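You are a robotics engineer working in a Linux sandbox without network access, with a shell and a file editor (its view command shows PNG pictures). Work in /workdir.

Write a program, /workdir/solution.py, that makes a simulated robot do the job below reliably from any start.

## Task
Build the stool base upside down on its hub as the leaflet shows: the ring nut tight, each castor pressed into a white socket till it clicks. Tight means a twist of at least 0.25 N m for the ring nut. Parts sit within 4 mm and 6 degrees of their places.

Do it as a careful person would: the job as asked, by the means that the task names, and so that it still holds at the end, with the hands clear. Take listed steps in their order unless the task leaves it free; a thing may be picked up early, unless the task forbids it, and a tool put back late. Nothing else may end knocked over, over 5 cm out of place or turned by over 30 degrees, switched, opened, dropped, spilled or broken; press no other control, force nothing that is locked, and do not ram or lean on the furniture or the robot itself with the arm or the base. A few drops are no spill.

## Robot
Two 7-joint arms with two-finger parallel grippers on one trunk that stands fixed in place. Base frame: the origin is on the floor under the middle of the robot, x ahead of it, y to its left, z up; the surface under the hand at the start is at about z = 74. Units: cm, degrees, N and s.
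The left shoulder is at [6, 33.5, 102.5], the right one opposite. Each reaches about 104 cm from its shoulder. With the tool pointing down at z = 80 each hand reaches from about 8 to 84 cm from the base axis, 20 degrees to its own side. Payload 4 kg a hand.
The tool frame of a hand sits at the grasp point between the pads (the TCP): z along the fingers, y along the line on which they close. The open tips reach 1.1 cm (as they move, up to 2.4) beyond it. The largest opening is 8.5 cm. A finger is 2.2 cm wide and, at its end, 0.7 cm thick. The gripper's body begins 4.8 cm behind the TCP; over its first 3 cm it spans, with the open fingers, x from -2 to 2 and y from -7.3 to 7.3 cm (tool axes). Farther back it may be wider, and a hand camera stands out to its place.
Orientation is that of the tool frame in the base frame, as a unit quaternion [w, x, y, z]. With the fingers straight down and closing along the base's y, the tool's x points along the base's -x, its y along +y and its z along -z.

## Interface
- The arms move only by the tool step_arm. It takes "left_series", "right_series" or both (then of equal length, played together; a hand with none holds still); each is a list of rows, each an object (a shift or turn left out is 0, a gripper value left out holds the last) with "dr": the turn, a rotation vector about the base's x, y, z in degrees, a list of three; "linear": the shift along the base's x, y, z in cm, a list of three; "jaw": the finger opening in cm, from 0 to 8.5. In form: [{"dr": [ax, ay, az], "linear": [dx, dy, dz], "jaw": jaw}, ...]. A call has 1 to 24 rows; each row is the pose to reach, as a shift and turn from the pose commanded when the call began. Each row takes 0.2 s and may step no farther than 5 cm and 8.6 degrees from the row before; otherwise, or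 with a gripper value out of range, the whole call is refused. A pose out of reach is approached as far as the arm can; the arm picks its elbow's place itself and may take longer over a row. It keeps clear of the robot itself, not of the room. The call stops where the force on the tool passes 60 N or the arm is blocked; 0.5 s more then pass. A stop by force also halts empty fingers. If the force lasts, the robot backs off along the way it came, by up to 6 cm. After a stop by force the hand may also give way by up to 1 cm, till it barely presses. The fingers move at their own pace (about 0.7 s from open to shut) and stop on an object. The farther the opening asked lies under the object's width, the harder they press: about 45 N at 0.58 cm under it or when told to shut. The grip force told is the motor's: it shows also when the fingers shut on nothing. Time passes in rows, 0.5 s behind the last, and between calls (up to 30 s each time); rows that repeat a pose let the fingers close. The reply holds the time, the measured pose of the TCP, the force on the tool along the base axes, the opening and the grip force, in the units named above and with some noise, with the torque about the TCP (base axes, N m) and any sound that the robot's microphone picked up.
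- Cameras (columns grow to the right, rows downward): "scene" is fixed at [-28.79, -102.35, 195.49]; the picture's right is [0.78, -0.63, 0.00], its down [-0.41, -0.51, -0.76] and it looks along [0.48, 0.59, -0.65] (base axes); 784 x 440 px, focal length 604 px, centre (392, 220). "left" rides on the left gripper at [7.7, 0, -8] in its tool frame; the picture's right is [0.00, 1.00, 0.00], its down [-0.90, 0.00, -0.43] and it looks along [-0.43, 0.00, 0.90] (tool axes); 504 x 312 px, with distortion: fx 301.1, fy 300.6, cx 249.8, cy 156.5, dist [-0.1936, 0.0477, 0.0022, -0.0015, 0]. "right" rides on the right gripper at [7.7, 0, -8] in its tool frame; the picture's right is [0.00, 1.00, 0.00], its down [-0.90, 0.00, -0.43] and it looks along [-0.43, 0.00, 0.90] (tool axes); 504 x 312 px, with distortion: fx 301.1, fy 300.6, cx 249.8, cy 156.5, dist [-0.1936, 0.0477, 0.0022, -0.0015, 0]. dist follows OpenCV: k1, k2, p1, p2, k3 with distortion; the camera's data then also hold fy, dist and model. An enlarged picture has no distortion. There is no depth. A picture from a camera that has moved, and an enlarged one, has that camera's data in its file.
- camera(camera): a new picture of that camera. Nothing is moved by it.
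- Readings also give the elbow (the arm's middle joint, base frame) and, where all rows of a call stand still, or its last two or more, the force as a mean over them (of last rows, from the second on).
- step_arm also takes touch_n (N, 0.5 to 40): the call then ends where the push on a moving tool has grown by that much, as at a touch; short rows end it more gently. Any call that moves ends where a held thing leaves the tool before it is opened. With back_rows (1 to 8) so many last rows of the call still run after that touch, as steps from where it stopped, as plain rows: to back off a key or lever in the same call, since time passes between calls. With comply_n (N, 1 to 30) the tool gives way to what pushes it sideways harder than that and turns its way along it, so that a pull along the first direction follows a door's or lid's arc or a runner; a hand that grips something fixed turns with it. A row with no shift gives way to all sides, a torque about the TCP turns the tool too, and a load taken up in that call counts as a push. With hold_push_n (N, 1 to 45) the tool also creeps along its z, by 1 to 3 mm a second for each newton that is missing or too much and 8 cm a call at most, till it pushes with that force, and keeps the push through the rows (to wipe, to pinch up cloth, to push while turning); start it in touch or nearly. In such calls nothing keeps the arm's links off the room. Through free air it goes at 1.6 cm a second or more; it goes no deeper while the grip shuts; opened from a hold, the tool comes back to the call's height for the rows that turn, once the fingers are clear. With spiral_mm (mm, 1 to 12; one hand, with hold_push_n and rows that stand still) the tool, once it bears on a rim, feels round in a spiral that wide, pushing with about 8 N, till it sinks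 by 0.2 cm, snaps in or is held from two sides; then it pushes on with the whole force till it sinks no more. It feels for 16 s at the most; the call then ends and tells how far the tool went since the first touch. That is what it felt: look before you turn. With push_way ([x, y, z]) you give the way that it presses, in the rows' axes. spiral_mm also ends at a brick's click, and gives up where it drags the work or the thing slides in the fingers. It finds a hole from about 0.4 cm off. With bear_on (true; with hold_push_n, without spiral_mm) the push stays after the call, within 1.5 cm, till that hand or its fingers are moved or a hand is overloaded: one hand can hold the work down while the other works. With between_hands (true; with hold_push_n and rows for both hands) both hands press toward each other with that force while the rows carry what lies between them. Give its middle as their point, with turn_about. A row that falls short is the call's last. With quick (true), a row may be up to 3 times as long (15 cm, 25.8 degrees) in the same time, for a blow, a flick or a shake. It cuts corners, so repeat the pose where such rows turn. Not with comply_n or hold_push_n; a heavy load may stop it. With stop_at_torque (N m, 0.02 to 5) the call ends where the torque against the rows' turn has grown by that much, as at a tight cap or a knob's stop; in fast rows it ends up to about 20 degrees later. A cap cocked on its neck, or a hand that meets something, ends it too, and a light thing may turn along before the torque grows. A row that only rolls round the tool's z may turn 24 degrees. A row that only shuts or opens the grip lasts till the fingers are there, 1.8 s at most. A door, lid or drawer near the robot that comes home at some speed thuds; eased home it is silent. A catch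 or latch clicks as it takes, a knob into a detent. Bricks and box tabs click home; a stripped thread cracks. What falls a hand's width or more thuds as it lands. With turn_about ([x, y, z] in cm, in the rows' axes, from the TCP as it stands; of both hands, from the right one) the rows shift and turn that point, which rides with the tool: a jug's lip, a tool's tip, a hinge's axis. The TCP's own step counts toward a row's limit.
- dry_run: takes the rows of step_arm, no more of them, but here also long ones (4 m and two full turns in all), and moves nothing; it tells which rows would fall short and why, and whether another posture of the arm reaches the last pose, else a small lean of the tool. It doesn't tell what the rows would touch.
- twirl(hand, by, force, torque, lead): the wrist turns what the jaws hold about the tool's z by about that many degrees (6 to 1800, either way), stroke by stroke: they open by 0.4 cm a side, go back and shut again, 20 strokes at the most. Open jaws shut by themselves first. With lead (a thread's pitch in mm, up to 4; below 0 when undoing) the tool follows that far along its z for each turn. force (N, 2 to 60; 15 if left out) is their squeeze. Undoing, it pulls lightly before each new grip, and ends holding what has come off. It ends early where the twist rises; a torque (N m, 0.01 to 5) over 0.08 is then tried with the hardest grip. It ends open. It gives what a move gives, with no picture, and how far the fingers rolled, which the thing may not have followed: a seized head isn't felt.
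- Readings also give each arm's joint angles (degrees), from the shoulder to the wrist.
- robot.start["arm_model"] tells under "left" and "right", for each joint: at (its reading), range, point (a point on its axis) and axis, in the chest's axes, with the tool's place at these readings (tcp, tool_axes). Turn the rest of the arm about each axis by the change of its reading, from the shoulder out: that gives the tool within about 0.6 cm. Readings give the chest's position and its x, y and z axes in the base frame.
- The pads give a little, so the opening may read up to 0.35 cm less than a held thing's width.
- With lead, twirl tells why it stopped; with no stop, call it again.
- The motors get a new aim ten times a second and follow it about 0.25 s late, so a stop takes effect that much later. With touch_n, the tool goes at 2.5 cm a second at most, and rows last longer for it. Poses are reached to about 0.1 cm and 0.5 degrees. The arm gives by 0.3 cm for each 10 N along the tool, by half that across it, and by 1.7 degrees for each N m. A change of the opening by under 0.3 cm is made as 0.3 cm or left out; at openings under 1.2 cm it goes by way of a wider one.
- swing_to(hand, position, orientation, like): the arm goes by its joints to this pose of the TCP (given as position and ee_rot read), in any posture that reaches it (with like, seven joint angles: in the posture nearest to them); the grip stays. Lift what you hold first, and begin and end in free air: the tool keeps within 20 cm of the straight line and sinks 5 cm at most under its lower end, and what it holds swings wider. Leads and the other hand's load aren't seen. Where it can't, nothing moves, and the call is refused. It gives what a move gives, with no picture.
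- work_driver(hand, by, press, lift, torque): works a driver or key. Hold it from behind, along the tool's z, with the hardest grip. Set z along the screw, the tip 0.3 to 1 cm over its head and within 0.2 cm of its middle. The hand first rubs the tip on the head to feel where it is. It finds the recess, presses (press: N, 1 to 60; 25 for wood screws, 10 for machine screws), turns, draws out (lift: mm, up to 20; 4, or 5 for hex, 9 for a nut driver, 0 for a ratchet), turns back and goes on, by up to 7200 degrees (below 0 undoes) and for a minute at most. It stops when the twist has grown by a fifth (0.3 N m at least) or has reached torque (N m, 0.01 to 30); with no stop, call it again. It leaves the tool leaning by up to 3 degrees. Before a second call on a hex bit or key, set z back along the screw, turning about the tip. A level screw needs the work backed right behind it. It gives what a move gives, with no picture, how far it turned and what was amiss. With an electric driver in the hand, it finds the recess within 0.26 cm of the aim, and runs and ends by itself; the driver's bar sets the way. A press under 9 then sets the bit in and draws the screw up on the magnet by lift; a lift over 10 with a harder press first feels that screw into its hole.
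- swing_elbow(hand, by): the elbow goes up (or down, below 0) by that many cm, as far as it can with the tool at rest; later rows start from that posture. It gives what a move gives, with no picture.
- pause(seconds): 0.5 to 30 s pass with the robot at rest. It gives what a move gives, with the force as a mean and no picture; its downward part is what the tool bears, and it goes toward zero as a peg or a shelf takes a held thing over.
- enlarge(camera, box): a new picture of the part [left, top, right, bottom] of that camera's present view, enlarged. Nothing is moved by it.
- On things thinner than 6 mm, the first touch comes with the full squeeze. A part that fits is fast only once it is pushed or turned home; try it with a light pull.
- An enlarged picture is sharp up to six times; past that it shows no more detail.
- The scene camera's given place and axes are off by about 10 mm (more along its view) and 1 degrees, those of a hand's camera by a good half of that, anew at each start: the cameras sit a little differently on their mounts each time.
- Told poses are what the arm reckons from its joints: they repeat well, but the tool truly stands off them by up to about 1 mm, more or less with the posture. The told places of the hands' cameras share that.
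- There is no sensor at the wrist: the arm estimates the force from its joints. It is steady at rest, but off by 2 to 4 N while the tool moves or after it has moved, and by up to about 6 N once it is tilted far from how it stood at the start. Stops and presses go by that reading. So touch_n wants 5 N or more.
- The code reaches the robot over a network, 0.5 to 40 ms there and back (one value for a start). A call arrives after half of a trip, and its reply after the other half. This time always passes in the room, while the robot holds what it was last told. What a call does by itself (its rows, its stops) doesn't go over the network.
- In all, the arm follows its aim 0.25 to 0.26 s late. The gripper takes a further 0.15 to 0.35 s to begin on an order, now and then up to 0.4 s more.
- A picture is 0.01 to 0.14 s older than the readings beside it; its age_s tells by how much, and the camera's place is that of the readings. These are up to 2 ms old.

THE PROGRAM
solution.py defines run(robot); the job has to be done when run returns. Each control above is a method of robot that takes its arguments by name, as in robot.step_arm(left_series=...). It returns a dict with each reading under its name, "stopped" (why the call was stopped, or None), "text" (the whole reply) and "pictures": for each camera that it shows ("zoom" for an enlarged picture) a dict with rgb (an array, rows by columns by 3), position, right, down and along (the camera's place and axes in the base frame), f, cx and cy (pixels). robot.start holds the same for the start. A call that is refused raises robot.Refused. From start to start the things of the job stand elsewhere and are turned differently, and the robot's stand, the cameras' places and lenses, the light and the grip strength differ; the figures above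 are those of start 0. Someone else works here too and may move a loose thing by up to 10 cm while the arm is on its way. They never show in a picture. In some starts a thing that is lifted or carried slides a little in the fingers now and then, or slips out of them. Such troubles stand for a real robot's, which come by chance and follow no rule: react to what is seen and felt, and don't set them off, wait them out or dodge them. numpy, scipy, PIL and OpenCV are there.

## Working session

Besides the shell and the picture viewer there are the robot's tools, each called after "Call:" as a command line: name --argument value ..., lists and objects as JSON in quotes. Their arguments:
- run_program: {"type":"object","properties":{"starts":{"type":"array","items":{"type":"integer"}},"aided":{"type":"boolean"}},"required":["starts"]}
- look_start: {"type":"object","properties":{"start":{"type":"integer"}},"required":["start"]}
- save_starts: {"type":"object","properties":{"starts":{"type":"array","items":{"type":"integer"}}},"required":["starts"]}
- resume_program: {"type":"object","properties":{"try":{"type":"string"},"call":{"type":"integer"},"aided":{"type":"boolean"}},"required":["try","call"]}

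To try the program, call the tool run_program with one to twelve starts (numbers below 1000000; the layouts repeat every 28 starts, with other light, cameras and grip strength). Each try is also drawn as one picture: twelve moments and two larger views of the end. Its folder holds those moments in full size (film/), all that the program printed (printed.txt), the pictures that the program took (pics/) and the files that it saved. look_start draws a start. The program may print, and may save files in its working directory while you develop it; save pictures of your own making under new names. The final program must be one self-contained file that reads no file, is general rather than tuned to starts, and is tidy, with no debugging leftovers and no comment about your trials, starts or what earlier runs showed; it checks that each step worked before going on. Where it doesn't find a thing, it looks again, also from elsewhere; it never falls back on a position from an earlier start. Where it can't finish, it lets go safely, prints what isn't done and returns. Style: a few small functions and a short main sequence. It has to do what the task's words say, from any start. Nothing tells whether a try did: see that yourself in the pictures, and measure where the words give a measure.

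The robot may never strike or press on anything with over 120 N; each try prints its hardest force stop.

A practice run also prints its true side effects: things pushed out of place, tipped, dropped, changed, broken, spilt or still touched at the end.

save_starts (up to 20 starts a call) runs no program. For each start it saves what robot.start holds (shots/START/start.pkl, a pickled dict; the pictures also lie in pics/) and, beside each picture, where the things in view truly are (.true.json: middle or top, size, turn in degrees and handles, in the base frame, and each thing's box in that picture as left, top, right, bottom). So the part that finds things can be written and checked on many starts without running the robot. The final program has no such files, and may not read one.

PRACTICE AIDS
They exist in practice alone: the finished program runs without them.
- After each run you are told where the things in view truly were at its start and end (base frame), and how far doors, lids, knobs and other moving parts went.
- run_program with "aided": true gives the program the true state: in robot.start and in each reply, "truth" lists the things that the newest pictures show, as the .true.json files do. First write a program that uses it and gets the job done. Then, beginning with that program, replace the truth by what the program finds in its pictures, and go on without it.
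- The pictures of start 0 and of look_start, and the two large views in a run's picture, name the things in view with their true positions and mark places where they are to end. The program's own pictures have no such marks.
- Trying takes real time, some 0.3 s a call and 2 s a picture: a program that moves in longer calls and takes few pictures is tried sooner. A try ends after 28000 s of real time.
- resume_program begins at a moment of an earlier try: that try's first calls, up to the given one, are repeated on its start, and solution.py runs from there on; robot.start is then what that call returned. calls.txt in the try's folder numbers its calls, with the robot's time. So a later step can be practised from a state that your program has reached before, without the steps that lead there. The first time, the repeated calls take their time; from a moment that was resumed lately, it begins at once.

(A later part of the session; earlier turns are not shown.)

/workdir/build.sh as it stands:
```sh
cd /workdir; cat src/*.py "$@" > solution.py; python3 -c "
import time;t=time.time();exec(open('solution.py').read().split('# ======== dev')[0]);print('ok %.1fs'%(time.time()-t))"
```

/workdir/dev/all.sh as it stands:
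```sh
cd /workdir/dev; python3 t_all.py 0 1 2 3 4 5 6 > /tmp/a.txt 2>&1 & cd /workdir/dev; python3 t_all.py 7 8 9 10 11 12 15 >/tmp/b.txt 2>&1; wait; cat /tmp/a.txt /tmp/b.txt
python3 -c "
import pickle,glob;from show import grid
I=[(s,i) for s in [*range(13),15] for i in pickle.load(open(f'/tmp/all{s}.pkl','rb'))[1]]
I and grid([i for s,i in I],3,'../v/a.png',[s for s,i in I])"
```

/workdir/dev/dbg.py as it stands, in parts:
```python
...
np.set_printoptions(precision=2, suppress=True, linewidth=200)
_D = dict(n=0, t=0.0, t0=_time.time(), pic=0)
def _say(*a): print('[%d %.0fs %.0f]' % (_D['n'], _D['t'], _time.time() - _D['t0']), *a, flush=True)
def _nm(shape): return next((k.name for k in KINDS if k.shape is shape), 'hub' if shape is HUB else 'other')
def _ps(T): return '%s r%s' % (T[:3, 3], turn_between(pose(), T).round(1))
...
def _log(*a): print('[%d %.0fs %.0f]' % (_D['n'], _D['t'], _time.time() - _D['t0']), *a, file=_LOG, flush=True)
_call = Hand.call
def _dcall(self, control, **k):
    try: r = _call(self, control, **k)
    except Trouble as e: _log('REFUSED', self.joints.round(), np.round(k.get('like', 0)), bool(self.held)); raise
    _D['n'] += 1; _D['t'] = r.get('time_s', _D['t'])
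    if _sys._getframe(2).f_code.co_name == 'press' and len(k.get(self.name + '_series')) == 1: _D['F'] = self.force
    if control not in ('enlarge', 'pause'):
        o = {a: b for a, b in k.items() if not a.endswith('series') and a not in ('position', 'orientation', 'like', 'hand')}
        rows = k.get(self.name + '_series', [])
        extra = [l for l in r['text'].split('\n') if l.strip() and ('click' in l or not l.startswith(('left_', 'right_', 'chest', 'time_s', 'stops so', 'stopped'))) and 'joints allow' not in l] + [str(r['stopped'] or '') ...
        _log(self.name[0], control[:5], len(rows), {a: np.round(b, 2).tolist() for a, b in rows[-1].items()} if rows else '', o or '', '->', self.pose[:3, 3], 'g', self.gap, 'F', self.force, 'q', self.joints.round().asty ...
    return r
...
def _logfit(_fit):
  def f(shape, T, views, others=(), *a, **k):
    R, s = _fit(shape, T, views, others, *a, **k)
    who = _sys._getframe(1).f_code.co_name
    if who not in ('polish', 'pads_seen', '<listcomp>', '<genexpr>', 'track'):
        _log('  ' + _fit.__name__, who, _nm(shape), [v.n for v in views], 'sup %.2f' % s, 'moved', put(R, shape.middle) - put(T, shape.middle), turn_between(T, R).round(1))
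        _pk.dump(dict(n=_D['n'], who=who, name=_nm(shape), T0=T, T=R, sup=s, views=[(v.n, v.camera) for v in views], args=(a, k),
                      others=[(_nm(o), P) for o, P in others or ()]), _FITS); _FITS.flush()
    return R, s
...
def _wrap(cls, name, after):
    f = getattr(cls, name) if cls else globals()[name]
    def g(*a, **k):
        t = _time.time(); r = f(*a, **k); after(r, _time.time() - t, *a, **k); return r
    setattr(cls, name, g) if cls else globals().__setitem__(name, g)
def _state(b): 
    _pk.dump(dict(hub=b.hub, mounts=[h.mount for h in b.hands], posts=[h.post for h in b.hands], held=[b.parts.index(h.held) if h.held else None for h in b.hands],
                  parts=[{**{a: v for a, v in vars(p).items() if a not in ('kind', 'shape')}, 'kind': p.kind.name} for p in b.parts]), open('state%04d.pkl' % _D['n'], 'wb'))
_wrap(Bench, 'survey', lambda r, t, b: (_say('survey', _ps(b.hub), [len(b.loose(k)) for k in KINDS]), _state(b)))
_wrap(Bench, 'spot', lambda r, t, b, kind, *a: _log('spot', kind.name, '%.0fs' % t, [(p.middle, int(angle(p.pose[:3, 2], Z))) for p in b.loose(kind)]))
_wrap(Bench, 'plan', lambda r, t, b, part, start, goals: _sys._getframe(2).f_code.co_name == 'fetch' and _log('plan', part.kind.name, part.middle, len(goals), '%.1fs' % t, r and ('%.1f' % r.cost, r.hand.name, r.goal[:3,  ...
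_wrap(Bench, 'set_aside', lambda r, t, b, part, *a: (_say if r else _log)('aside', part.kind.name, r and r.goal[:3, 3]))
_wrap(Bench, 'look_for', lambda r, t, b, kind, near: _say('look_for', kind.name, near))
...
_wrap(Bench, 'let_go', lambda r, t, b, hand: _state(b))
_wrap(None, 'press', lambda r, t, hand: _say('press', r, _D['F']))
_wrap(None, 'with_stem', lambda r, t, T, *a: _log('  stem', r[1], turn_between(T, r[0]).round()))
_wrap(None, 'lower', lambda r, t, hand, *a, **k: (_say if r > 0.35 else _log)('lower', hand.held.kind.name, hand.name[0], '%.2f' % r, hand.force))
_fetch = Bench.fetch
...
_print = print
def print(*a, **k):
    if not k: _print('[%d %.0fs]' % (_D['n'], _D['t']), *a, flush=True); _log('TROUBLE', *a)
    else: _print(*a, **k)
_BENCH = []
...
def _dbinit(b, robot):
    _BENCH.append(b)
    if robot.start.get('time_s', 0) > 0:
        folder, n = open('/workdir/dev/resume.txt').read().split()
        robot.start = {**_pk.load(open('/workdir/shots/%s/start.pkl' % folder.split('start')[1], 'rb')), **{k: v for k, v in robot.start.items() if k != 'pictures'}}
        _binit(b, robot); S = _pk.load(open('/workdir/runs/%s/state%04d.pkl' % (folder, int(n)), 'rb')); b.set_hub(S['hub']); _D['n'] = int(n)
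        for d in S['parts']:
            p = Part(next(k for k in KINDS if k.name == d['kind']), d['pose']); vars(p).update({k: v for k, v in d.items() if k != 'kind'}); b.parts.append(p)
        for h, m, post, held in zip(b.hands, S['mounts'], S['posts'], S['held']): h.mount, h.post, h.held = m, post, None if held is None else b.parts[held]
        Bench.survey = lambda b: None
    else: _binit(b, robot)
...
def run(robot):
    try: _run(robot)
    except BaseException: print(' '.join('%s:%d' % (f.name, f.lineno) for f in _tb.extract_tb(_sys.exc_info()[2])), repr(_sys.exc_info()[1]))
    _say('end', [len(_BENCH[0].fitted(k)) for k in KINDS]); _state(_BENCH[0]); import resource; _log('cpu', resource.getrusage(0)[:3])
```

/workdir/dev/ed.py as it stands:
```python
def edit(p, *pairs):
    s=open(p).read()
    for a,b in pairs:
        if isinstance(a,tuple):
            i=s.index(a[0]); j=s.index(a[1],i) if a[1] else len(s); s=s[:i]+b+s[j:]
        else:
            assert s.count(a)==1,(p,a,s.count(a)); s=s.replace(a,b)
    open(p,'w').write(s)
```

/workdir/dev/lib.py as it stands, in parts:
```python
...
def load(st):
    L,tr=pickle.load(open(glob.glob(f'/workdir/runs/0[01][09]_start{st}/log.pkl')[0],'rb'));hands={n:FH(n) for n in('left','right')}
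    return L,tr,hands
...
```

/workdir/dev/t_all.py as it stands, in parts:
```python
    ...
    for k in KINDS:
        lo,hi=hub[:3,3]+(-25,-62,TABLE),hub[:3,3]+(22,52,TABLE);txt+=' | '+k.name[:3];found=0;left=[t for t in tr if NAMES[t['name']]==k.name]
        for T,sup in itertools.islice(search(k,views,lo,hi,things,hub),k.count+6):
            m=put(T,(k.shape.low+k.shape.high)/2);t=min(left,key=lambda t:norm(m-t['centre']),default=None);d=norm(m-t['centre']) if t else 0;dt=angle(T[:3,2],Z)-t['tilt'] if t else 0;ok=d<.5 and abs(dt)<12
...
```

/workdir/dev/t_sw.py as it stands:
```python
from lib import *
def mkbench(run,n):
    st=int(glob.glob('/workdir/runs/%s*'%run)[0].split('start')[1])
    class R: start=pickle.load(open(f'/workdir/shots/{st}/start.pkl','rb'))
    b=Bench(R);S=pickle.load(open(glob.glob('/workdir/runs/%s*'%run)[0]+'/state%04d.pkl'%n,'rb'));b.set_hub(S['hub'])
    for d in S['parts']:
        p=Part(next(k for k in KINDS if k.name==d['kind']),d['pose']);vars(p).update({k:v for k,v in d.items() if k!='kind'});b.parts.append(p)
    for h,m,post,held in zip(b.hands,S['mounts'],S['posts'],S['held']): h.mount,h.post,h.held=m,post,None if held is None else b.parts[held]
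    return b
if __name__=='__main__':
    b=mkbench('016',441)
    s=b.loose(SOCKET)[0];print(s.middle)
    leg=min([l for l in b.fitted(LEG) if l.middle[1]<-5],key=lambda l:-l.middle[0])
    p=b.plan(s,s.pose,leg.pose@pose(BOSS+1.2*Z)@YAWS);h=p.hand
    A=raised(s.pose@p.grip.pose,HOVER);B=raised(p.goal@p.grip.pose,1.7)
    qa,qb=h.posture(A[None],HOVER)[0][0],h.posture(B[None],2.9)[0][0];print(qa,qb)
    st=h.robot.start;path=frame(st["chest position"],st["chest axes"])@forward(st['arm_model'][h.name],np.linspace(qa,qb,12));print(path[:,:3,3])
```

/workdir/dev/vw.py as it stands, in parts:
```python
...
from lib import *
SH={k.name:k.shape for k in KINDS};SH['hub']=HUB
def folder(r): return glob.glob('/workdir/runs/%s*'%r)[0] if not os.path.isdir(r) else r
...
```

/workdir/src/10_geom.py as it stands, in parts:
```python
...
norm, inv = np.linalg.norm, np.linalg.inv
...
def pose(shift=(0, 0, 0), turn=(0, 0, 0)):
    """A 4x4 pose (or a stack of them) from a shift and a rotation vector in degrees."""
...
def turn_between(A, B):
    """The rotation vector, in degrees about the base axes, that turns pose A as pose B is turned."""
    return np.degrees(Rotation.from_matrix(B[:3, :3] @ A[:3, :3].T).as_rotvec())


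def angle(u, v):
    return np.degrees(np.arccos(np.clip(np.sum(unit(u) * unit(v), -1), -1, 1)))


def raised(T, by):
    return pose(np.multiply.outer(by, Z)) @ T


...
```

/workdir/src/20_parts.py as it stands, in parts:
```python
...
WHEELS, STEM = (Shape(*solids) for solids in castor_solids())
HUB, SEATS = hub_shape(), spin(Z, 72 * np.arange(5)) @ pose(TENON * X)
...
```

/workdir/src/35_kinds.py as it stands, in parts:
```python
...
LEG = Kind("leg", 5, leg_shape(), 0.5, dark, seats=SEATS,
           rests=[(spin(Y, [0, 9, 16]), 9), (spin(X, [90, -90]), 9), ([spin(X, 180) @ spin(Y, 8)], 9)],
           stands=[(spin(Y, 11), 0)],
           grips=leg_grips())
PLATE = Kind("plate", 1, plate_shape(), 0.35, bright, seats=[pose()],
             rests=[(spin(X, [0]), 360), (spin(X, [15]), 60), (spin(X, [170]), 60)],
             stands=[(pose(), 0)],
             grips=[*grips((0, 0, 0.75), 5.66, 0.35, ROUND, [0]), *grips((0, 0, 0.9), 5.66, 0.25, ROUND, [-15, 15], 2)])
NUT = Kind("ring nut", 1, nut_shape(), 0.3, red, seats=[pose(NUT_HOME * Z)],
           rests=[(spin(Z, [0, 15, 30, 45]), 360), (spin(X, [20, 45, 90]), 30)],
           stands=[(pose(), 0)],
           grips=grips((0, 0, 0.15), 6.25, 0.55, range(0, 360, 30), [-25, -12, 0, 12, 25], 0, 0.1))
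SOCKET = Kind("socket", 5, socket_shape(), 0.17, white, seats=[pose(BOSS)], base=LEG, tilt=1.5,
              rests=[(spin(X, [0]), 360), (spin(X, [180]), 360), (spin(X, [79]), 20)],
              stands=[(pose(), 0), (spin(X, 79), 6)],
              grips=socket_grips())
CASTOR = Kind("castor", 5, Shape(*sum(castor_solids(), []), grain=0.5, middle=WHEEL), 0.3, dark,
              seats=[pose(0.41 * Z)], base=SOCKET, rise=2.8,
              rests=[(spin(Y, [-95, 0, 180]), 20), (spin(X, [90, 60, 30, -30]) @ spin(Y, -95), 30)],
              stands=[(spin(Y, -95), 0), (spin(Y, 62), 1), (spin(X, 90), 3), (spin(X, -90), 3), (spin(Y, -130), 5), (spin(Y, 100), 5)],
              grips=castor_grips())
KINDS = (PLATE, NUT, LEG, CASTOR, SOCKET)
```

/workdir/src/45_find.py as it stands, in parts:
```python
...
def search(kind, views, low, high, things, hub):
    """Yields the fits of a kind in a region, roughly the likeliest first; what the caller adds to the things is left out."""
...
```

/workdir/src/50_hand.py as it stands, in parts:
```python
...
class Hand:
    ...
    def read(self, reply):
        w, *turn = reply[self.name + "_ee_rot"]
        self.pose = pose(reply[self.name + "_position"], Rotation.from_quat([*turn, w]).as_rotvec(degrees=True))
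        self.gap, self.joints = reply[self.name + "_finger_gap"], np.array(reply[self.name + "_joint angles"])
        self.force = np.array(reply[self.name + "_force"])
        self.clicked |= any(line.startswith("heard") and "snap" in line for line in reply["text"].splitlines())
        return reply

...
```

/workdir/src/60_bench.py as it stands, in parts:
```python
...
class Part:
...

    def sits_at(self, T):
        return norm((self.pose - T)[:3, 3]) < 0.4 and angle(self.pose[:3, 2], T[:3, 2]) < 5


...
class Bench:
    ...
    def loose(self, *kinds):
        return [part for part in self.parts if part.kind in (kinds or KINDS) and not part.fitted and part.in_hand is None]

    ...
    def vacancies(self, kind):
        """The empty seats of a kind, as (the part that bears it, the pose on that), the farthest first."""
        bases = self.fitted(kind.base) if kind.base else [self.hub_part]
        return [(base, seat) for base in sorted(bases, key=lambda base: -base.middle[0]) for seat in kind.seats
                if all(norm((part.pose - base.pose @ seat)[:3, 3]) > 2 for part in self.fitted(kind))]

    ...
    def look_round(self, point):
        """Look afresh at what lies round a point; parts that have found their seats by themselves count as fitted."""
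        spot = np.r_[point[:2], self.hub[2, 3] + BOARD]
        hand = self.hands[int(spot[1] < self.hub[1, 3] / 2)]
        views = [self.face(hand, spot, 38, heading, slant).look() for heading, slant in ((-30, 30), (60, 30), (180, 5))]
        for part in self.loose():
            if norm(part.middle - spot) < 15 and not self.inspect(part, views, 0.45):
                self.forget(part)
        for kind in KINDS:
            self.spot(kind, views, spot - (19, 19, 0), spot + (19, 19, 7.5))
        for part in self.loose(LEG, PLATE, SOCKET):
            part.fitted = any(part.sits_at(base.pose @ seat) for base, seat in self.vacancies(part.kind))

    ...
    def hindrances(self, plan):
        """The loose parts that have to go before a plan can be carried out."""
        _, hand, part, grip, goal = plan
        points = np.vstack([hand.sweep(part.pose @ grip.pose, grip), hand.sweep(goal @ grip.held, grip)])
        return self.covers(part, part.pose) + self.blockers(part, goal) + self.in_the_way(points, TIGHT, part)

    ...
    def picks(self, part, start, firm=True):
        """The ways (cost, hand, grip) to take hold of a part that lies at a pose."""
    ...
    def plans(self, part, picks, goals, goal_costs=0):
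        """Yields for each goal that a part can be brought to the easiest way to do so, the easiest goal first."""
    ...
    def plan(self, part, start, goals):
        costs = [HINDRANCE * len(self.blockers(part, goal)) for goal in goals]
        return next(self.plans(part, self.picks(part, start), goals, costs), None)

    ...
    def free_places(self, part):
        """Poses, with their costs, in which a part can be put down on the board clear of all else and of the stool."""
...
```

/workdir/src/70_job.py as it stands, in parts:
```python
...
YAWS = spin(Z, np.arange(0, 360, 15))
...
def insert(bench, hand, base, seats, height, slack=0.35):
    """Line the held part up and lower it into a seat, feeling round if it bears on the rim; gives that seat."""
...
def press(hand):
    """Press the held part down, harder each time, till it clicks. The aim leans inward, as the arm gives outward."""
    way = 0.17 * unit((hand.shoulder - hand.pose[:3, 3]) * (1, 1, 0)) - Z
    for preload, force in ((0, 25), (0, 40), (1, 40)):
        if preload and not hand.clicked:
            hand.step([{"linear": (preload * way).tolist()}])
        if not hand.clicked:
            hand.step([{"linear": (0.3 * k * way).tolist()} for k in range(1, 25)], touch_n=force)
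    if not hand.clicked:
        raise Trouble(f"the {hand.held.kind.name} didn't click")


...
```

```bash
cd /workdir; python3 - <<'EOF'
import re,numpy as np,glob
for f in sorted(glob.glob('/workdir/runs/021_start[1267]/log.txt')):
    L=open(f).read().split('\n');cur=[]
    for l in L:
        m=re.search(r"\] (l|r) step_ 1 \{'linear': \[([-\d.]+), ([-\d.]+), -0.3\]\}.*-> \[(.*?)\] g .* F \[(.*?)\]",l)
        if m: cur.append((m[1],float(m[2]),float(m[3]),np.array(m[4].split(),float),np.array(m[5].split(),float),'snap' in l))
        elif cur:
            if len(cur)>4:
                h=cur[0][0];p=cur[0][3];d=np.array([6,33 if h=='l' else -33])-p[:2];d/=np.linalg.norm(d);n=np.array([-d[1],d[0]])
                k=len(cur)-2;s=np.array([sum(c[1] for c in cur[:k]),sum(c[2] for c in cur[:k])]);F=cur[k-1][4]-cur[0][4]
                print(f[-14:-8],h,p,'n',k,'in %.2f side %.2f'%(s@d/(.3*k),s@n/(.3*k)),'F in %.0f side %.0f z %.0f'%(F[:2]@d,F[:2]@n,F[2]),(cur[k-1][3]-p).round(2),[(i,cur[i-1][4][2]) for i,c in enumerate(cur) if c[5]])
            cur=[]
EOF
```

```text
start1 r [85.01 10.32 85.15] n 9 in 0.14 side -0.03 F in 4 side -1 z 17 [ 0.05  0.01 -0.1 ] [(9, np.float64(25.8))]
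start1 r [71.75 29.09 84.88] n 10 in 0.17 side 0.00 F in 2 side -0 z 19 [-0.08 -0.05 -0.18] [(8, np.float64(22.8))]
start1 r [70.81 -4.26 85.25] n 11 in 0.15 side -0.02 F in 4 side -1 z 32 [-0.02  0.03 -0.23] [(5, np.float64(25.3))]
start1 r [52.28 24.11 85.56] n 11 in 0.15 side -0.02 F in 4 side -1 z 27 [-0.01  0.05 -0.28] [(8, np.float64(29.6))]
start2 r [84.9   0.1  85.74] n 9 in 0.17 side -0.02 F in 3 side -1 z 18 [-0.06 -0.06 -0.15] [(7, np.float64(20.3))]
start2 r [72.69 18.27 85.24] n 9 in 0.17 side -0.01 F in 3 side -0 z 18 [-0.05 -0.01 -0.17] [(4, np.float64(12.3))]
start2 r [ 72.63 -18.43  85.14] n 14 in 0.17 side 0.04 F in 3 side -1 z 39 [ 0.01 -0.03 -0.61] [(4, np.float64(14.6))]
start2 l [53.12 15.68 84.96] n 14 in 0.08 side -0.03 F in 1 side -0 z 35 [ 0.01 -0.02 -1.99] [(4, np.float64(25.5))]
start2 r [ 53.03 -10.22  85.27] n 14 in 0.09 side 0.04 F in 2 side 1 z 34 [ 0.15 -0.08 -1.91] [(4, np.float64(24.8))]
start2 r [52.77 -8.33 85.48] n 14 in 0.16 side 0.01 F in -1 side 1 z 34 [ 0.14  0.04 -1.68] [(5, np.float64(28.7))]
start2 r [ 52.12 -10.75  85.82] n 14 in 0.07 side 0.08 F in 0 side -1 z 32 [ 0.16 -0.19 -2.08] [(3, np.float64(19.3))]
start6 l [87.1  11.56 85.59] n 9 in 0.14 side 0.02 F in 3 side 1 z 18 [ 0.01 -0.02 -0.2 ] [(6, np.float64(19.8))]
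start6 r [72.1  28.35 85.3 ] n 9 in 0.18 side -0.00 F in 4 side -1 z 18 [-0.11 -0.07 -0.18] [(8, np.float64(18.2))]
start6 l [71.52 -5.01 85.23] n 11 in 0.18 side 0.01 F in 4 side 1 z 31 [-0.08  0.04 -0.21] [(8, np.float64(29.6))]
start6 r [50.46 23.68 85.42] n 11 in 0.19 side -0.01 F in 3 side -0 z 32 [-0.08 -0.05 -0.16] [(4, np.float64(16.6))]
start6 l [50.09  0.16 85.07] n 11 in 0.12 side 0.00 F in 2 side -0 z 39 [ 0.02 -0.04 -0.65] [(2, np.float64(16.5))]
start7 r [84.42 11.17 85.19] n 9 in 0.16 side -0.00 F in 3 side 0 z 17 [-0.04 -0.03 -0.15] [(7, np.float64(17.1))]
start7 r [74.24 30.26 85.22] n 8 in 0.14 side -0.02 F in 3 side 0 z 14 [ 0.    0.01 -0.07] []
start7 r [72.76 -8.22 85.14] n 11 in 0.16 side 0.04 F in 1 side 0 z 29 [-0.02 -0.05 -0.19] [(5, np.float64(17.7))]
start7 r [49.66 23.99 85.53] n 11 in 0.16 side -0.02 F in 4 side -1 z 32 [-0.11 -0.05 -0.25] [(5, np.float64(20.6))]
start7 l [49.97  1.23 85.11] n 14 in 0.13 side 0.03 F in -2 side -0 z 36 [ 0.08 -0.09 -1.54] [(3, np.float64(17.3))]
```

```bash
cd /workdir; grep -n "step_ 1 {'linear': \[[-0-9.]*, [-0-9.]*, -0.3\]}" runs/021_start2/log.txt | sed -n 38,56p | cut -c1-170; grep -n "step_ 1 {'linear': \[[-0-9.]*, [-0-9.]*, -0.3\]}" runs/021_start7/log.txt | tail -16 | cut -c1-170; grep -n "plan castor" runs/021_start7/log.txt | tail -3 | cut -c1-170; grep -n "lined up castor" runs/021_start[0267]/log.txt | cut -c1-140
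```

```text
716:[999 1357s 2240] r step_ 1 {'linear': [-0.01, 0.0, -0.3]}  -> [ 72.66 -18.45  83.91] g 4.19 F [-2.8 -1.1 45.1] q  
821:[1128 1576s 2580] l step_ 1 {'linear': [0.0, 0.0, -0.3]}  -> [53.12 15.68 84.96] g 4.19 F [-1.5  1.2 10.1] q  
822:[1129 1576s 2584] l step_ 1 {'linear': [-0.02, 0.01, -0.3]}  -> [53.14 15.66 84.95] g 4.19 F [-2.   1.8 13.9] q  
823:[1130 1577s 2588] l step_ 1 {'linear': [-0.02, 0.02, -0.3]}  -> [53.13 15.66 84.93] g 4.19 F [-1.3  2.1 19.2] q  
824:[1131 1578s 2593] l step_ 1 {'linear': [-0.01, 0.02, -0.3]}  -> [53.13 15.65 84.88] g 4.19 F [-2.4  2.6 25.5] q  
825:[1132 1578s 2596] l step_ 1 {'linear': [-0.03, 0.03, -0.3]}  -> [53.11 15.68 84.82] g 4.19 F [-3.2  2.9 28.6] q  heard: snap | 
826:[1133 1579s 2600] l step_ 1 {'linear': [-0.04, 0.03, -0.3]}  -> [53.11 15.68 84.82] g 4.19 F [-2.1  3.1 34. ] q  
827:[1134 1580s 2604] l step_ 1 {'linear': [-0.03, 0.04, -0.3]}  -> [53.12 15.68 84.81] g 4.19 F [-3.1  2.4 39.7] q  
828:[1135 1581s 2608] l step_ 1 {'linear': [-0.04, 0.03, -0.3]}  -> [53.13 15.67 84.77] g 4.19 F [-2.2  2.4 44.8] q  
829:[1136 1581s 2611] l step_ 1 {'linear': [-0.03, 0.03, -0.3]}  -> [53.13 15.64 84.5 ] g 4.19 F [-2.1  1.9 46.1] q  
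830:[1137 1582s 2614] l step_ 1 {'linear': [-0.03, 0.02, -0.3]}  -> [53.14 15.65 84.26] g 4.19 F [-2.1  1.2 46.7] q  
831:[1138 1583s 2618] l step_ 1 {'linear': [-0.03, 0.01, -0.3]}  -> [53.14 15.66 83.69] g 4.19 F [-0.5  0.  41.3] q  
832:[1139 1584s 2621] l step_ 1 {'linear': [-0.0, -0.01, -0.3]}  -> [53.15 15.67 83.67] g 4.19 F [-0.7  1.5 45.8] q  
833:[1140 1584s 2625] l step_ 1 {'linear': [-0.0, 0.01, -0.3]}  -> [53.12 15.67 83.06] g 4.19 F [ 0.3  1.2 40.6] q  
834:[1141 1585s 2628] l step_ 1 {'linear': [0.01, 0.01, -0.3]}  -> [53.13 15.66 82.97] g 4.19 F [-2.1  1.9 45. ] q  
835:[1142 1586s 2632] l step_ 1 {'linear': [-0.03, 0.02, -0.3]}  -> [53.14 15.68 82.74] g 4.19 F [-0.5  0.4 44.6] q  
836:[1143 1586s 2635] l step_ 1 {'linear': [-0.0, -0.0, -0.3]}  -> [53.17 15.67 82.3 ] g 4.16 F [-0.7  1.2 44.4] q  
1008:[1351 1958s 3194] r step_ 1 {'linear': [0.0, 0.0, -0.3]}  -> [ 53.03 -10.22  85.27] g 4.19 F [-0.1  0.9 10.7] q  
1009:[1352 1959s 3197] r step_ 1 {'linear': [0.0, 0.0, -0.3]}  -> [ 53.03 -10.24  85.23] g 4.19 F [-0.9  0.2 15.5] q  
897:[1239 1675s 2886] l step_ 1 {'linear': [0.0, 0.0, -0.3]}  -> [49.97  1.23 85.11] g 4.2 F [-1.7  1.9  9.2] q  
898:[1240 1676s 2890] l step_ 1 {'linear': [-0.02, 0.02, -0.3]}  -> [49.96  1.22 85.08] g 4.2 F [-0.8  1.3 13.1] q  
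899:[1241 1677s 2895] l step_ 1 {'linear': [-0.01, 0.01, -0.3]}  -> [49.96  1.22 85.07] g 4.2 F [-3.5  0.1 17.3] q  
900:[1242 1678s 2899] l step_ 1 {'linear': [-0.05, -0.01, -0.3]}  -> [49.95  1.18 84.98] g 4.2 F [-4.5  1.4 21.7] q  heard: snap | 
901:[1243 1678s 2903] l step_ 1 {'linear': [-0.06, 0.01, -0.3]}  -> [49.95  1.18 84.97] g 4.2 F [-3.9  1.7 25.7] q  
902:[1244 1679s 2908] l step_ 1 {'linear': [-0.06, 0.01, -0.3]}  -> [49.96  1.18 84.96] g 4.2 F [-3.6  1.4 30.2] q  
903:[1245 1680s 2912] l step_ 1 {'linear': [-0.05, 0.01, -0.3]}  -> [49.96  1.16 84.94] g 4.2 F [-4.9  2.5 34.2] q  
904:[1246 1680s 2916] l step_ 1 {'linear': [-0.07, 0.03, -0.3]}  -> [49.99  1.17 84.9 ] g 4.2 F [-4.8  2.1 39.7] q  
905:[1247 1681s 2920] l step_ 1 {'linear': [-0.07, 0.02, -0.3]}  -> [49.99  1.16 84.85] g 4.2 F [-3.2  1.8 43.7] q  
906:[1248 1682s 2924] l step_ 1 {'linear': [-0.04, 0.02, -0.3]}  -> [50.    1.14 84.66] g 4.2 F [-3.3  2.2 44.1] q  
907:[1249 1682s 2928] l step_ 1 {'linear': [-0.05, 0.02, -0.3]}  -> [50.02  1.15 84.38] g 4.2 F [-2.9  2.9 43.7] q  
908:[1250 1683s 2932] l step_ 1 {'linear': [-0.04, 0.03, -0.3]}  -> [50.03  1.15 83.97] g 4.2 F [-1.6  2.1 42.2] q  
909:[1251 1684s 2936] l step_ 1 {'linear': [-0.02, 0.02, -0.3]}  -> [50.03  1.15 83.74] g 4.2 F [-0.4  1.8 42.9] q  
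910:[1252 1685s 2939] l step_ 1 {'linear': [-0.0, 0.02, -0.3]}  -> [50.05  1.14 83.57] g 4.2 F [-0.2  1.4 44.9] q  
911:[1253 1685s 2944] l step_ 1 {'linear': [0.0, 0.01, -0.3]}  -> [50.02  1.17 83.11] g 4.2 F [-0.1 -1.2 42.3] q  
912:[1254 1686s 2948] l step_ 1 {'linear': [0.0, -0.03, -0.3]}  -> [50.01  1.16 82.91] g 4.16 F [-0.4  2.3 44.1] q  
841:[1170 1551s 2688] plan castor [ 66.76 -36.85  76.06] 24 0.2s None
848:[1178 1572s 2725] plan castor [ 66.67 -36.9   76.04] 24 0.3s None
866:[1197 1613s 2789] plan castor [58.43 -8.91 77.03] 24 0.4s ('3.0', 'left', array([51.81,  1.08, 81.7 ]), 'lean 43 52')
runs/021_start0/log.txt:629:[914 1304s 2037] lined up castor [86.64  6.79 81.74] r[ -0.1   0.  135.9]
runs/021_start0/log.txt:695:[977 1371s 2163] lined up castor [73.86 24.84 81.54] r[-0.2 -0.1 56.1]
runs/021_start0/log.txt:774:[1066 1487s 2403] lined up castor [ 72.96 -11.1   81.68] r[  -0.    -0.1 -102.2]
runs/021_start0/log.txt:823:[1128 1546s 2550] lined up castor [52.41 18.52 81.71] r[  0.2  -0.1 -65.7]
runs/021_start0/log.txt:893:[1211 1661s 2814] lined up castor [51.87 -3.86 81.66] r[  0.1  -0.3 -53.7]
runs/021_start0/log.txt:947:[1274 1720s 2982] lined up castor [51.42 -3.79 81.81] r[-0.1 -0.4 -8.1]
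runs/021_start0/log.txt:964:[1294 1737s 3027] lined up castor [51.44 -3.79 81.83] r[-0.1 -0.4 -8.5]
runs/021_start0/log.txt:1072:[1442 1942s 3454] lined up castor [51.96 -3.07 82.07] r[-0.3 -0.3 52.3]
runs/021_start0/log.txt:1089:[1468 1958s 3497] lined up castor [51.97 -3.07 82.08] r[-0.3 -0.3 51.8]
runs/021_start0/log.txt:1229:[1663 2218s 3969] lined up castor [51.49 -3.   82.49] r[-0.2 -0.2 51.8]
runs/021_start2/log.txt:545:[815 1096s 1766] lined up castor [86.62  1.93 81.64] r[  -0.1   -0.2 -133.5]
runs/021_start2/log.txt:628:[904 1224s 1988] lined up castor [73.64 20.07 81.71] r[  -0.3   -0.2 -122.1]
runs/021_start2/log.txt:698:[982 1340s 2162] lined up castor [ 73.09 -16.09  81.72] r[  -0.    -0.3 -103.1]
runs/021_start2/log.txt:818:[1126 1572s 2566] lined up castor [52.19 13.48 81.76] r[-0.  -0.2 70.2]
runs/021_start2/log.txt:1005:[1349 1951s 3177] lined up castor [52.02 -8.85 81.83] r[  0.4  -0.3 -54.1]
runs/021_start2/log.txt:1066:[1412 2014s 3345] lined up castor [51.58 -8.73 81.97] r[ 0.1 -0.4 23.2]
runs/021_start2/log.txt:1200:[1570 2253s 3721] lined up castor [51.44 -8.97 82.5 ] r[  0.4  -0.2 -69. ]
runs/021_start6/log.txt:585:[820 1129s 1837] lined up castor [86.34 11.79 81.9 ] r[  0.   -0.5 -15.5]
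runs/021_start6/log.txt:636:[881 1204s 1978] lined up castor [73.78 30.   81.77] r[  -0.2   -0.2 -136.3]
runs/021_start6/log.txt:741:[1010 1405s 2289] lined up castor [73.37 -6.1  81.77] r[  0.4  -0.1 149.5]
runs/021_start6/log.txt:825:[1123 1576s 2577] lined up castor [52.52 23.27 81.75] r[  0.3  -0.2 173.7]
runs/021_start6/log.txt:925:[1257 1798s 2943] lined up castor [51.98  0.91 81.78] r[  -0.2   -0.1 -156.2]
runs/021_start7/log.txt:635:[944 1318s 2111] lined up castor [86.39 11.78 81.7 ] r[  -0.1    0.6 -162.9]
runs/021_start7/log.txt:723:[1026 1403s 2308] lined up castor [73.76 29.99 81.75] r[ 0.4 -0.  41.3]
runs/021_start7/log.txt:769:[1081 1466s 2453] lined up castor [73.02 -6.06 81.73] r[  -0.1   -0.1 -100.4]
runs/021_start7/log.txt:819:[1143 1529s 2601] lined up castor [52.35 23.53 81.7 ] r[  0.1  -0.  171.5]
runs/021_start7/log.txt:894:[1237 1669s 2868] lined up castor [51.86  1.12 81.83] r[  0.6  -0.1 175.5]
```

```bash
cd /workdir; python3 - <<'EOF'
import sys; sys.path.insert(0,'dev')
from ed import edit
edit('src/70_job.py',("way = 0.17 *","way = 0.15 *"))
edit('dev/dbg.py',
 ("def _dcall(self, control, **k):\n","def _dcall(self, control, **k):\n    if _time.time() - _D['t0'] > _CAP or _D['t'] > 3600: raise KeyboardInterrupt('cap')\n"),
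 ("_D = dict(","_CAP = 6000\n_D = dict("),
 ("    if _sys._getframe(2).f_code.co_name == 'press' and len(k.get(self.name + '_series')) == 1: _D['F'] = self.force\n","    if _sys._getframe(2).f_code.co_name == 'press': _D['F'] = _D.get('F', 0) + 1\n"),
 ("    who = _sys._getframe(1).f_code.co_name\n    if who not in ('polish', 'pads_seen', '<listcomp>', '<genexpr>', 'track'):",
  "    fr = _sys._getframe(1)\n    while fr.f_code.co_name in ('<listcomp>', '<genexpr>', 'best'): fr = fr.f_back\n    who = fr.f_code.co_name\n    if who not in ('polish', 'pads_seen', 'track'):"),
 ("def _nm(shape): return next((k.name for k in KINDS if k.shape is shape), 'hub' if shape is HUB else 'other')","def _nm(shape): return next((k.name for k in KINDS if k.shape is shape), 'hub' if shape is HUB else 'wheels' if shape is WHEELS else 'other')"),
 ("mounts=[h.mount for h in b.hands], posts","mounts=[h.mount for h in b.hands], drifts=[h.drift for h in b.hands], posts"),
 ("[len(b.loose(k)) for k in KINDS]), _state(b)))","[len(b.loose(k)) for k in KINDS], 'drift', *[h.drift[:3, 3] for h in b.hands]), _state(b)))"),
 ("lambda r, t, b, part, *a: (_say if r else _log)('aside', part.kind.name, r and r.goal[:3, 3]))","lambda r, t, b, part, *a: (_log('aside', part.kind.name, r, part.middle), _D.__setitem__('aside', _D.get('aside', '') + part.kind.name[0] * bool(r))))"),
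 ("_wrap(None, 'press', lambda r, t, hand: _say('press', r, _D['F']))","_wrap(None, 'press', lambda r, t, hand: _log('press', _D['F']))"),
 ("_log('  stem', r[1], turn_between(T, r[0]).round())","_log('  stem', turn_between(T, r).round())"),
 ("(_say if r > 0.35 else _log)('lower'","(_say if r > (0.8 if hand.held.kind is CASTOR else 0.35) else _log)('lower'"),
 ("_print('[%d %.0fs]' % (_D['n'], _D['t']), *a, flush=True); _log","_print('[%d %.0fs]' % (_D['n'], _D['t']), *[x.replace('the commanded pose is now the measured one', '').replace('was stopped: stopped', '') for x in a], flush=True); _log"),
 ("p = Part(next(k for k in KINDS if k.name == d['kind']), d['pose']);","kind = next(k for k in KINDS if k.name == d['kind']); p = Part(kind, kind.shape, d['pose']);"),
 ("        Bench.survey = lambda b: None","        for h, drift in zip(b.hands, S['drifts']): h.drift = drift\n        Bench.survey = lambda b: None"),
 ("for k in KINDS]); _state(_BENCH[0])","for k in KINDS], 'aside', _D.get('aside'), 'presses', _D.get('F')); _state(_BENCH[0])"))
edit('dev/t_sw.py',("p=Part(next(k for k in KINDS if k.name==d['kind']),d['pose']);","kind=next(k for k in KINDS if k.name==d['kind']);p=Part(kind,kind.shape,d['pose']);"))
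edit('dev/vw.py',("SH['hub']=HUB","SH['hub']=HUB;SH['wheels']=WHEELS"))
EOF
bash build.sh dev/dbg.py; cd dev; python3 - <<'EOF'
from t_sw import *
print([(k.name,len(k.grips)) for k in KINDS]); print(pickle.load(open('/workdir/shots/0/start.pkl','rb')).keys())
for run,n,kind in (('021_start4',353,LEG),('021_start5',748,SOCKET),('021_start3',None,None)):
    if n is None: 
        n=int(sorted(glob.glob('/workdir/runs/%s/state*'%run))[-1][-8:-4])
    b=mkbench(run,n)
    if kind is None: kind=next(k for k in (LEG,PLATE,NUT,SOCKET,CASTOR) if b.vacancies(k))
    V=b.vacancies(kind)
    goals=np.array([p.pose@s for p,s in V]) if kind is LEG else raised(V[0][0].pose@V[0][1]@YAWS,1 if kind is SOCKET else 0)
    for part in b.loose(kind):
        t=time.time();p=b.plan(part,part.pose,goals)
        print(run,n,kind.name,part.middle,turn_between(pose(),part.pose),'%.1fs'%(time.time()-t),p and ('%.1f'%p.cost,p.hand.name,p.grip.opening,p.grip.pose[:3,3],[h.kind.name for h in b.hindrances(p)]))
        t=time.time();P=b.picks(part,part.pose,False);print('  picks',len(P),sorted(round(x[0],1) for x in P)[:5])
        for q in islice(b.plans(part,P,*b.free_places(part)),3):
            o=b.plan(part,q.goal,goals);print('    ','%.1f'%q.cost,q.hand.name,q.goal[:3,3],int(angle(q.goal[:3,2],Z)),o and '%.1f'%o.cost,'%.1fs'%(time.time()-t))
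EOF
```

```text
ok 4.3s
[('plate', 54), ('ring nut', 60), ('leg', 349), ('castor', 781), ('socket', 450)]
dict_keys(['stopped', 'text', 'time_s', 'left_position', 'left_ee_rot', 'left_force', 'left_moment', 'left_finger_gap', 'left_gripper_force', 'left_joint angles', 'left_elbow', 'right_position', 'right_ee_rot', 'right_force', 'right_moment', 'right_finger_gap', 'right_gripper_force', 'right_joint angles', 'right_elbow', 'chest position', 'chest axes', 'pictures', 'arm_model'])
021_start4 353 leg [84.45 21.11 76.85] [ 0.32 15.04 71.55] 0.5s ('11.9', 'left', 5.32, array([5.66, 0.52, 0.67]), [])
  picks 20 [np.float64(10.2), np.float64(10.2), np.float64(10.8), np.float64(10.8), np.float64(11.0)]
     10.3 left [50.   17.97 79.  ] 10 2.0 1.1s
     10.3 left [58.53  9.45 79.  ] 10 2.0 2.0s
     10.3 left [62.79 10.59 79.  ] 10 2.0 2.9s
021_start5 748 socket [ 75.49 -50.45  75.08] [77.82  4.73 -6.78] 0.2s None
  picks 10 [np.float64(4.5), np.float64(4.7), np.float64(4.9), np.float64(4.9), np.float64(5.1)]
     11.8 right [52.53 -3.68 76.13] 79 7.9 1.6s
     11.8 right [52.92 -3.58 76.13] 79 7.9 2.1s
     11.8 right [53.2  -3.3  76.13] 79 10.1 2.4s
021_start3 1936 socket [73.88 20.08 80.33] [ -0.54  -1.22 131.82] 0.9s None
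  picks 0 []
021_start3 1936 socket [58.47 23.01 76.16] [   0.09   -0.2  -150.21] 3.3s ('26.6', 'left', 3.5999999999999996, array([-0.24,  0.42,  2.  ]), ['socket'])
  picks 96 [np.float64(0.0), np.float64(0.0), np.float64(0.0), np.float64(0.0), np.float64(0.0)]
     0.0 left [58.43 22.98 76.89] 0 26.6 4.0s
     0.0 left [58.43 22.98 76.89] 0 26.6 7.4s
     0.0 left [58.43 22.98 76.89] 0 26.6 10.8s
021_start3 1936 socket [ 68.46 -26.94  76.3 ] [ 0.13  0.11 12.64] 1.0s ('29.7', 'right', 3.5999999999999996, array([-0.16,  0.92,  1.81]), ['socket'])
  picks 81 [np.float64(0.0), np.float64(0.0), np.float64(0.0), np.float64(0.0), np.float64(0.0)]
     0.0 right [52.49  1.96 76.89] 0 26.6 3.9s
     0.0 right [52.49  1.96 76.89] 0 26.6 7.3s
     0.0 right [52.49  1.96 76.89] 0 26.6 10.8s
021_start3 1936 socket [ 79.5  -41.59  76.17] [ 0.   -0.    4.52] 1.4s ('29.4', 'right', 3.5999999999999996, array([-0.93,  0.78,  1.93]), ['socket'])
  picks 75 [np.float64(0.3), np.float64(0.3), np.float64(0.5), np.float64(0.5), np.float64(0.7)]
     0.4 right [52.49  1.96 76.89] 0 26.6 3.9s
     0.4 right [52.49  1.96 76.89] 0 26.6 7.4s
     0.4 right [52.49  1.96 76.89] 0 26.6 10.9s
```

```bash
cd /workdir/dev; sed -i 's/k.count+6/2*k.count+8/; s/SHAPES\[.hub.\]/HUB/; s/lo,hi=hub\[:3,3\]+(-25,-62,TABLE),hub\[:3,3\]+(22,52,TABLE)/lo,hi=hub[:3,3]+(-25,-62,0),hub[:3,3]+(24,55,TABLE+k.rise)/' t_all.py; time bash all.sh 2>&1 | cut -c1-260
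```

```text
0  | pla 78 | rin 94 | leg 83 81 83 *33 75 83 | cas 71 70 70 *25 62 76 | soc 68 67 67 69 66 35s
1  | pla 90 | rin 96 | leg 83 84 76 76 72 | cas 71 66 71 *36 *33 *33 ?59(0.9 138/95) 70 | soc 66 66 62 67 60 23s
2  | pla 78 | rin 85 | leg 75 77 76 62 *0 75 | cas 63 *0 *55(2.5 176/18) 58 66 70 MISS[53.1, -34.8, 77.8] | soc 67 65 68 63 65 24s
3  | pla 88 | rin 97 | leg 87 89 81 87 91 | cas 63 *39 73 70 *61(2.3 152/18) 70 MISS[56.3, -32.0, 77.8] | soc 68 63 61 66 65 21s
4  | pla 88 | rin 97 | leg 88 87 87 82 86 | cas *0 74 72 71 69 *25 *38 *43 *0 *0 *0 *0 *46 *24 *38 *33 *27 64 | soc 67 61 69 68 61 29s
5  | pla 88 | rin 95 | leg 82 77 75 84 *50(2.7 14/11) MISS[82.2, 6.7, 76.8] | cas 69 66 73 74 ?64(0.6 130/101) | soc 68 66 70 62 *39 84 22s
6  | pla 85 | rin 95 | leg 79 82 68 79 67 | cas *0 71 70 62 ?60(1.8 73/171) 71 | soc 66 67 58 67 61 23s
7  | pla 91 | rin 94 | leg 86 84 85 78 83 | cas 76 69 68 77 *41 ?56(0.2 165/153) | soc 67 66 64 65 *1 *40 84 23s
8  | pla 91 | rin 94 | leg 85 90 84 85 *32 89 | cas 72 68 67 72 ?64(0.3 72/96) | soc 68 66 62 68 66 21s
9  | pla 83 | rin 94 | leg 80 88 84 84 83 | cas 71 70 63 *52(2.5 131/95) 70 MISS[57.3, 1.1, 76.9] | soc 65 68 ?67(0.3 12/0) 68 61 21s
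10  | pla 88 | rin 95 | leg 83 86 87 87 89 | cas 67 71 65 64 66 | soc 67 66 63 59 63 21s
11  | pla 79 | rin 82 | leg 80 80 ?44 74 75 *39 88 | cas 64 62 ?54(0.4 108/95) 58 ?59(0.6 79/110) | soc 64 60 61 60 56 23s
12  | pla 80 | rin 94 | leg 60 84 84 84 86 | cas 70 67 *0 63 64 75 | soc 61 62 66 63 62 22s
15  | pla 88 | rin 90 | leg 81 83 77 82 81 | cas 60 68 64 63 *36 66 | soc 64 64 62 62 58 34s
real	3m13.150s
user	6m8.501s
sys	0m1.017s
```

```bash
cd /workdir; python3 - <<'EOF'
import sys; sys.path.insert(0,'dev')
from ed import edit
edit('src/60_bench.py',("def sits_at(self, T):\n        return norm((self.pose - T)[:3, 3]) < 0.4 and","def sits_at(self, T, within=0.4):\n        return norm((self.pose - T)[:3, 3]) < within and"),
 ("part.sits_at(base.pose @ seat) for base","part.sits_at(base.pose @ seat, 0.6) for base"))
EOF
bash build.sh dev/dbg.py
```

```text
ok 3.9s
```

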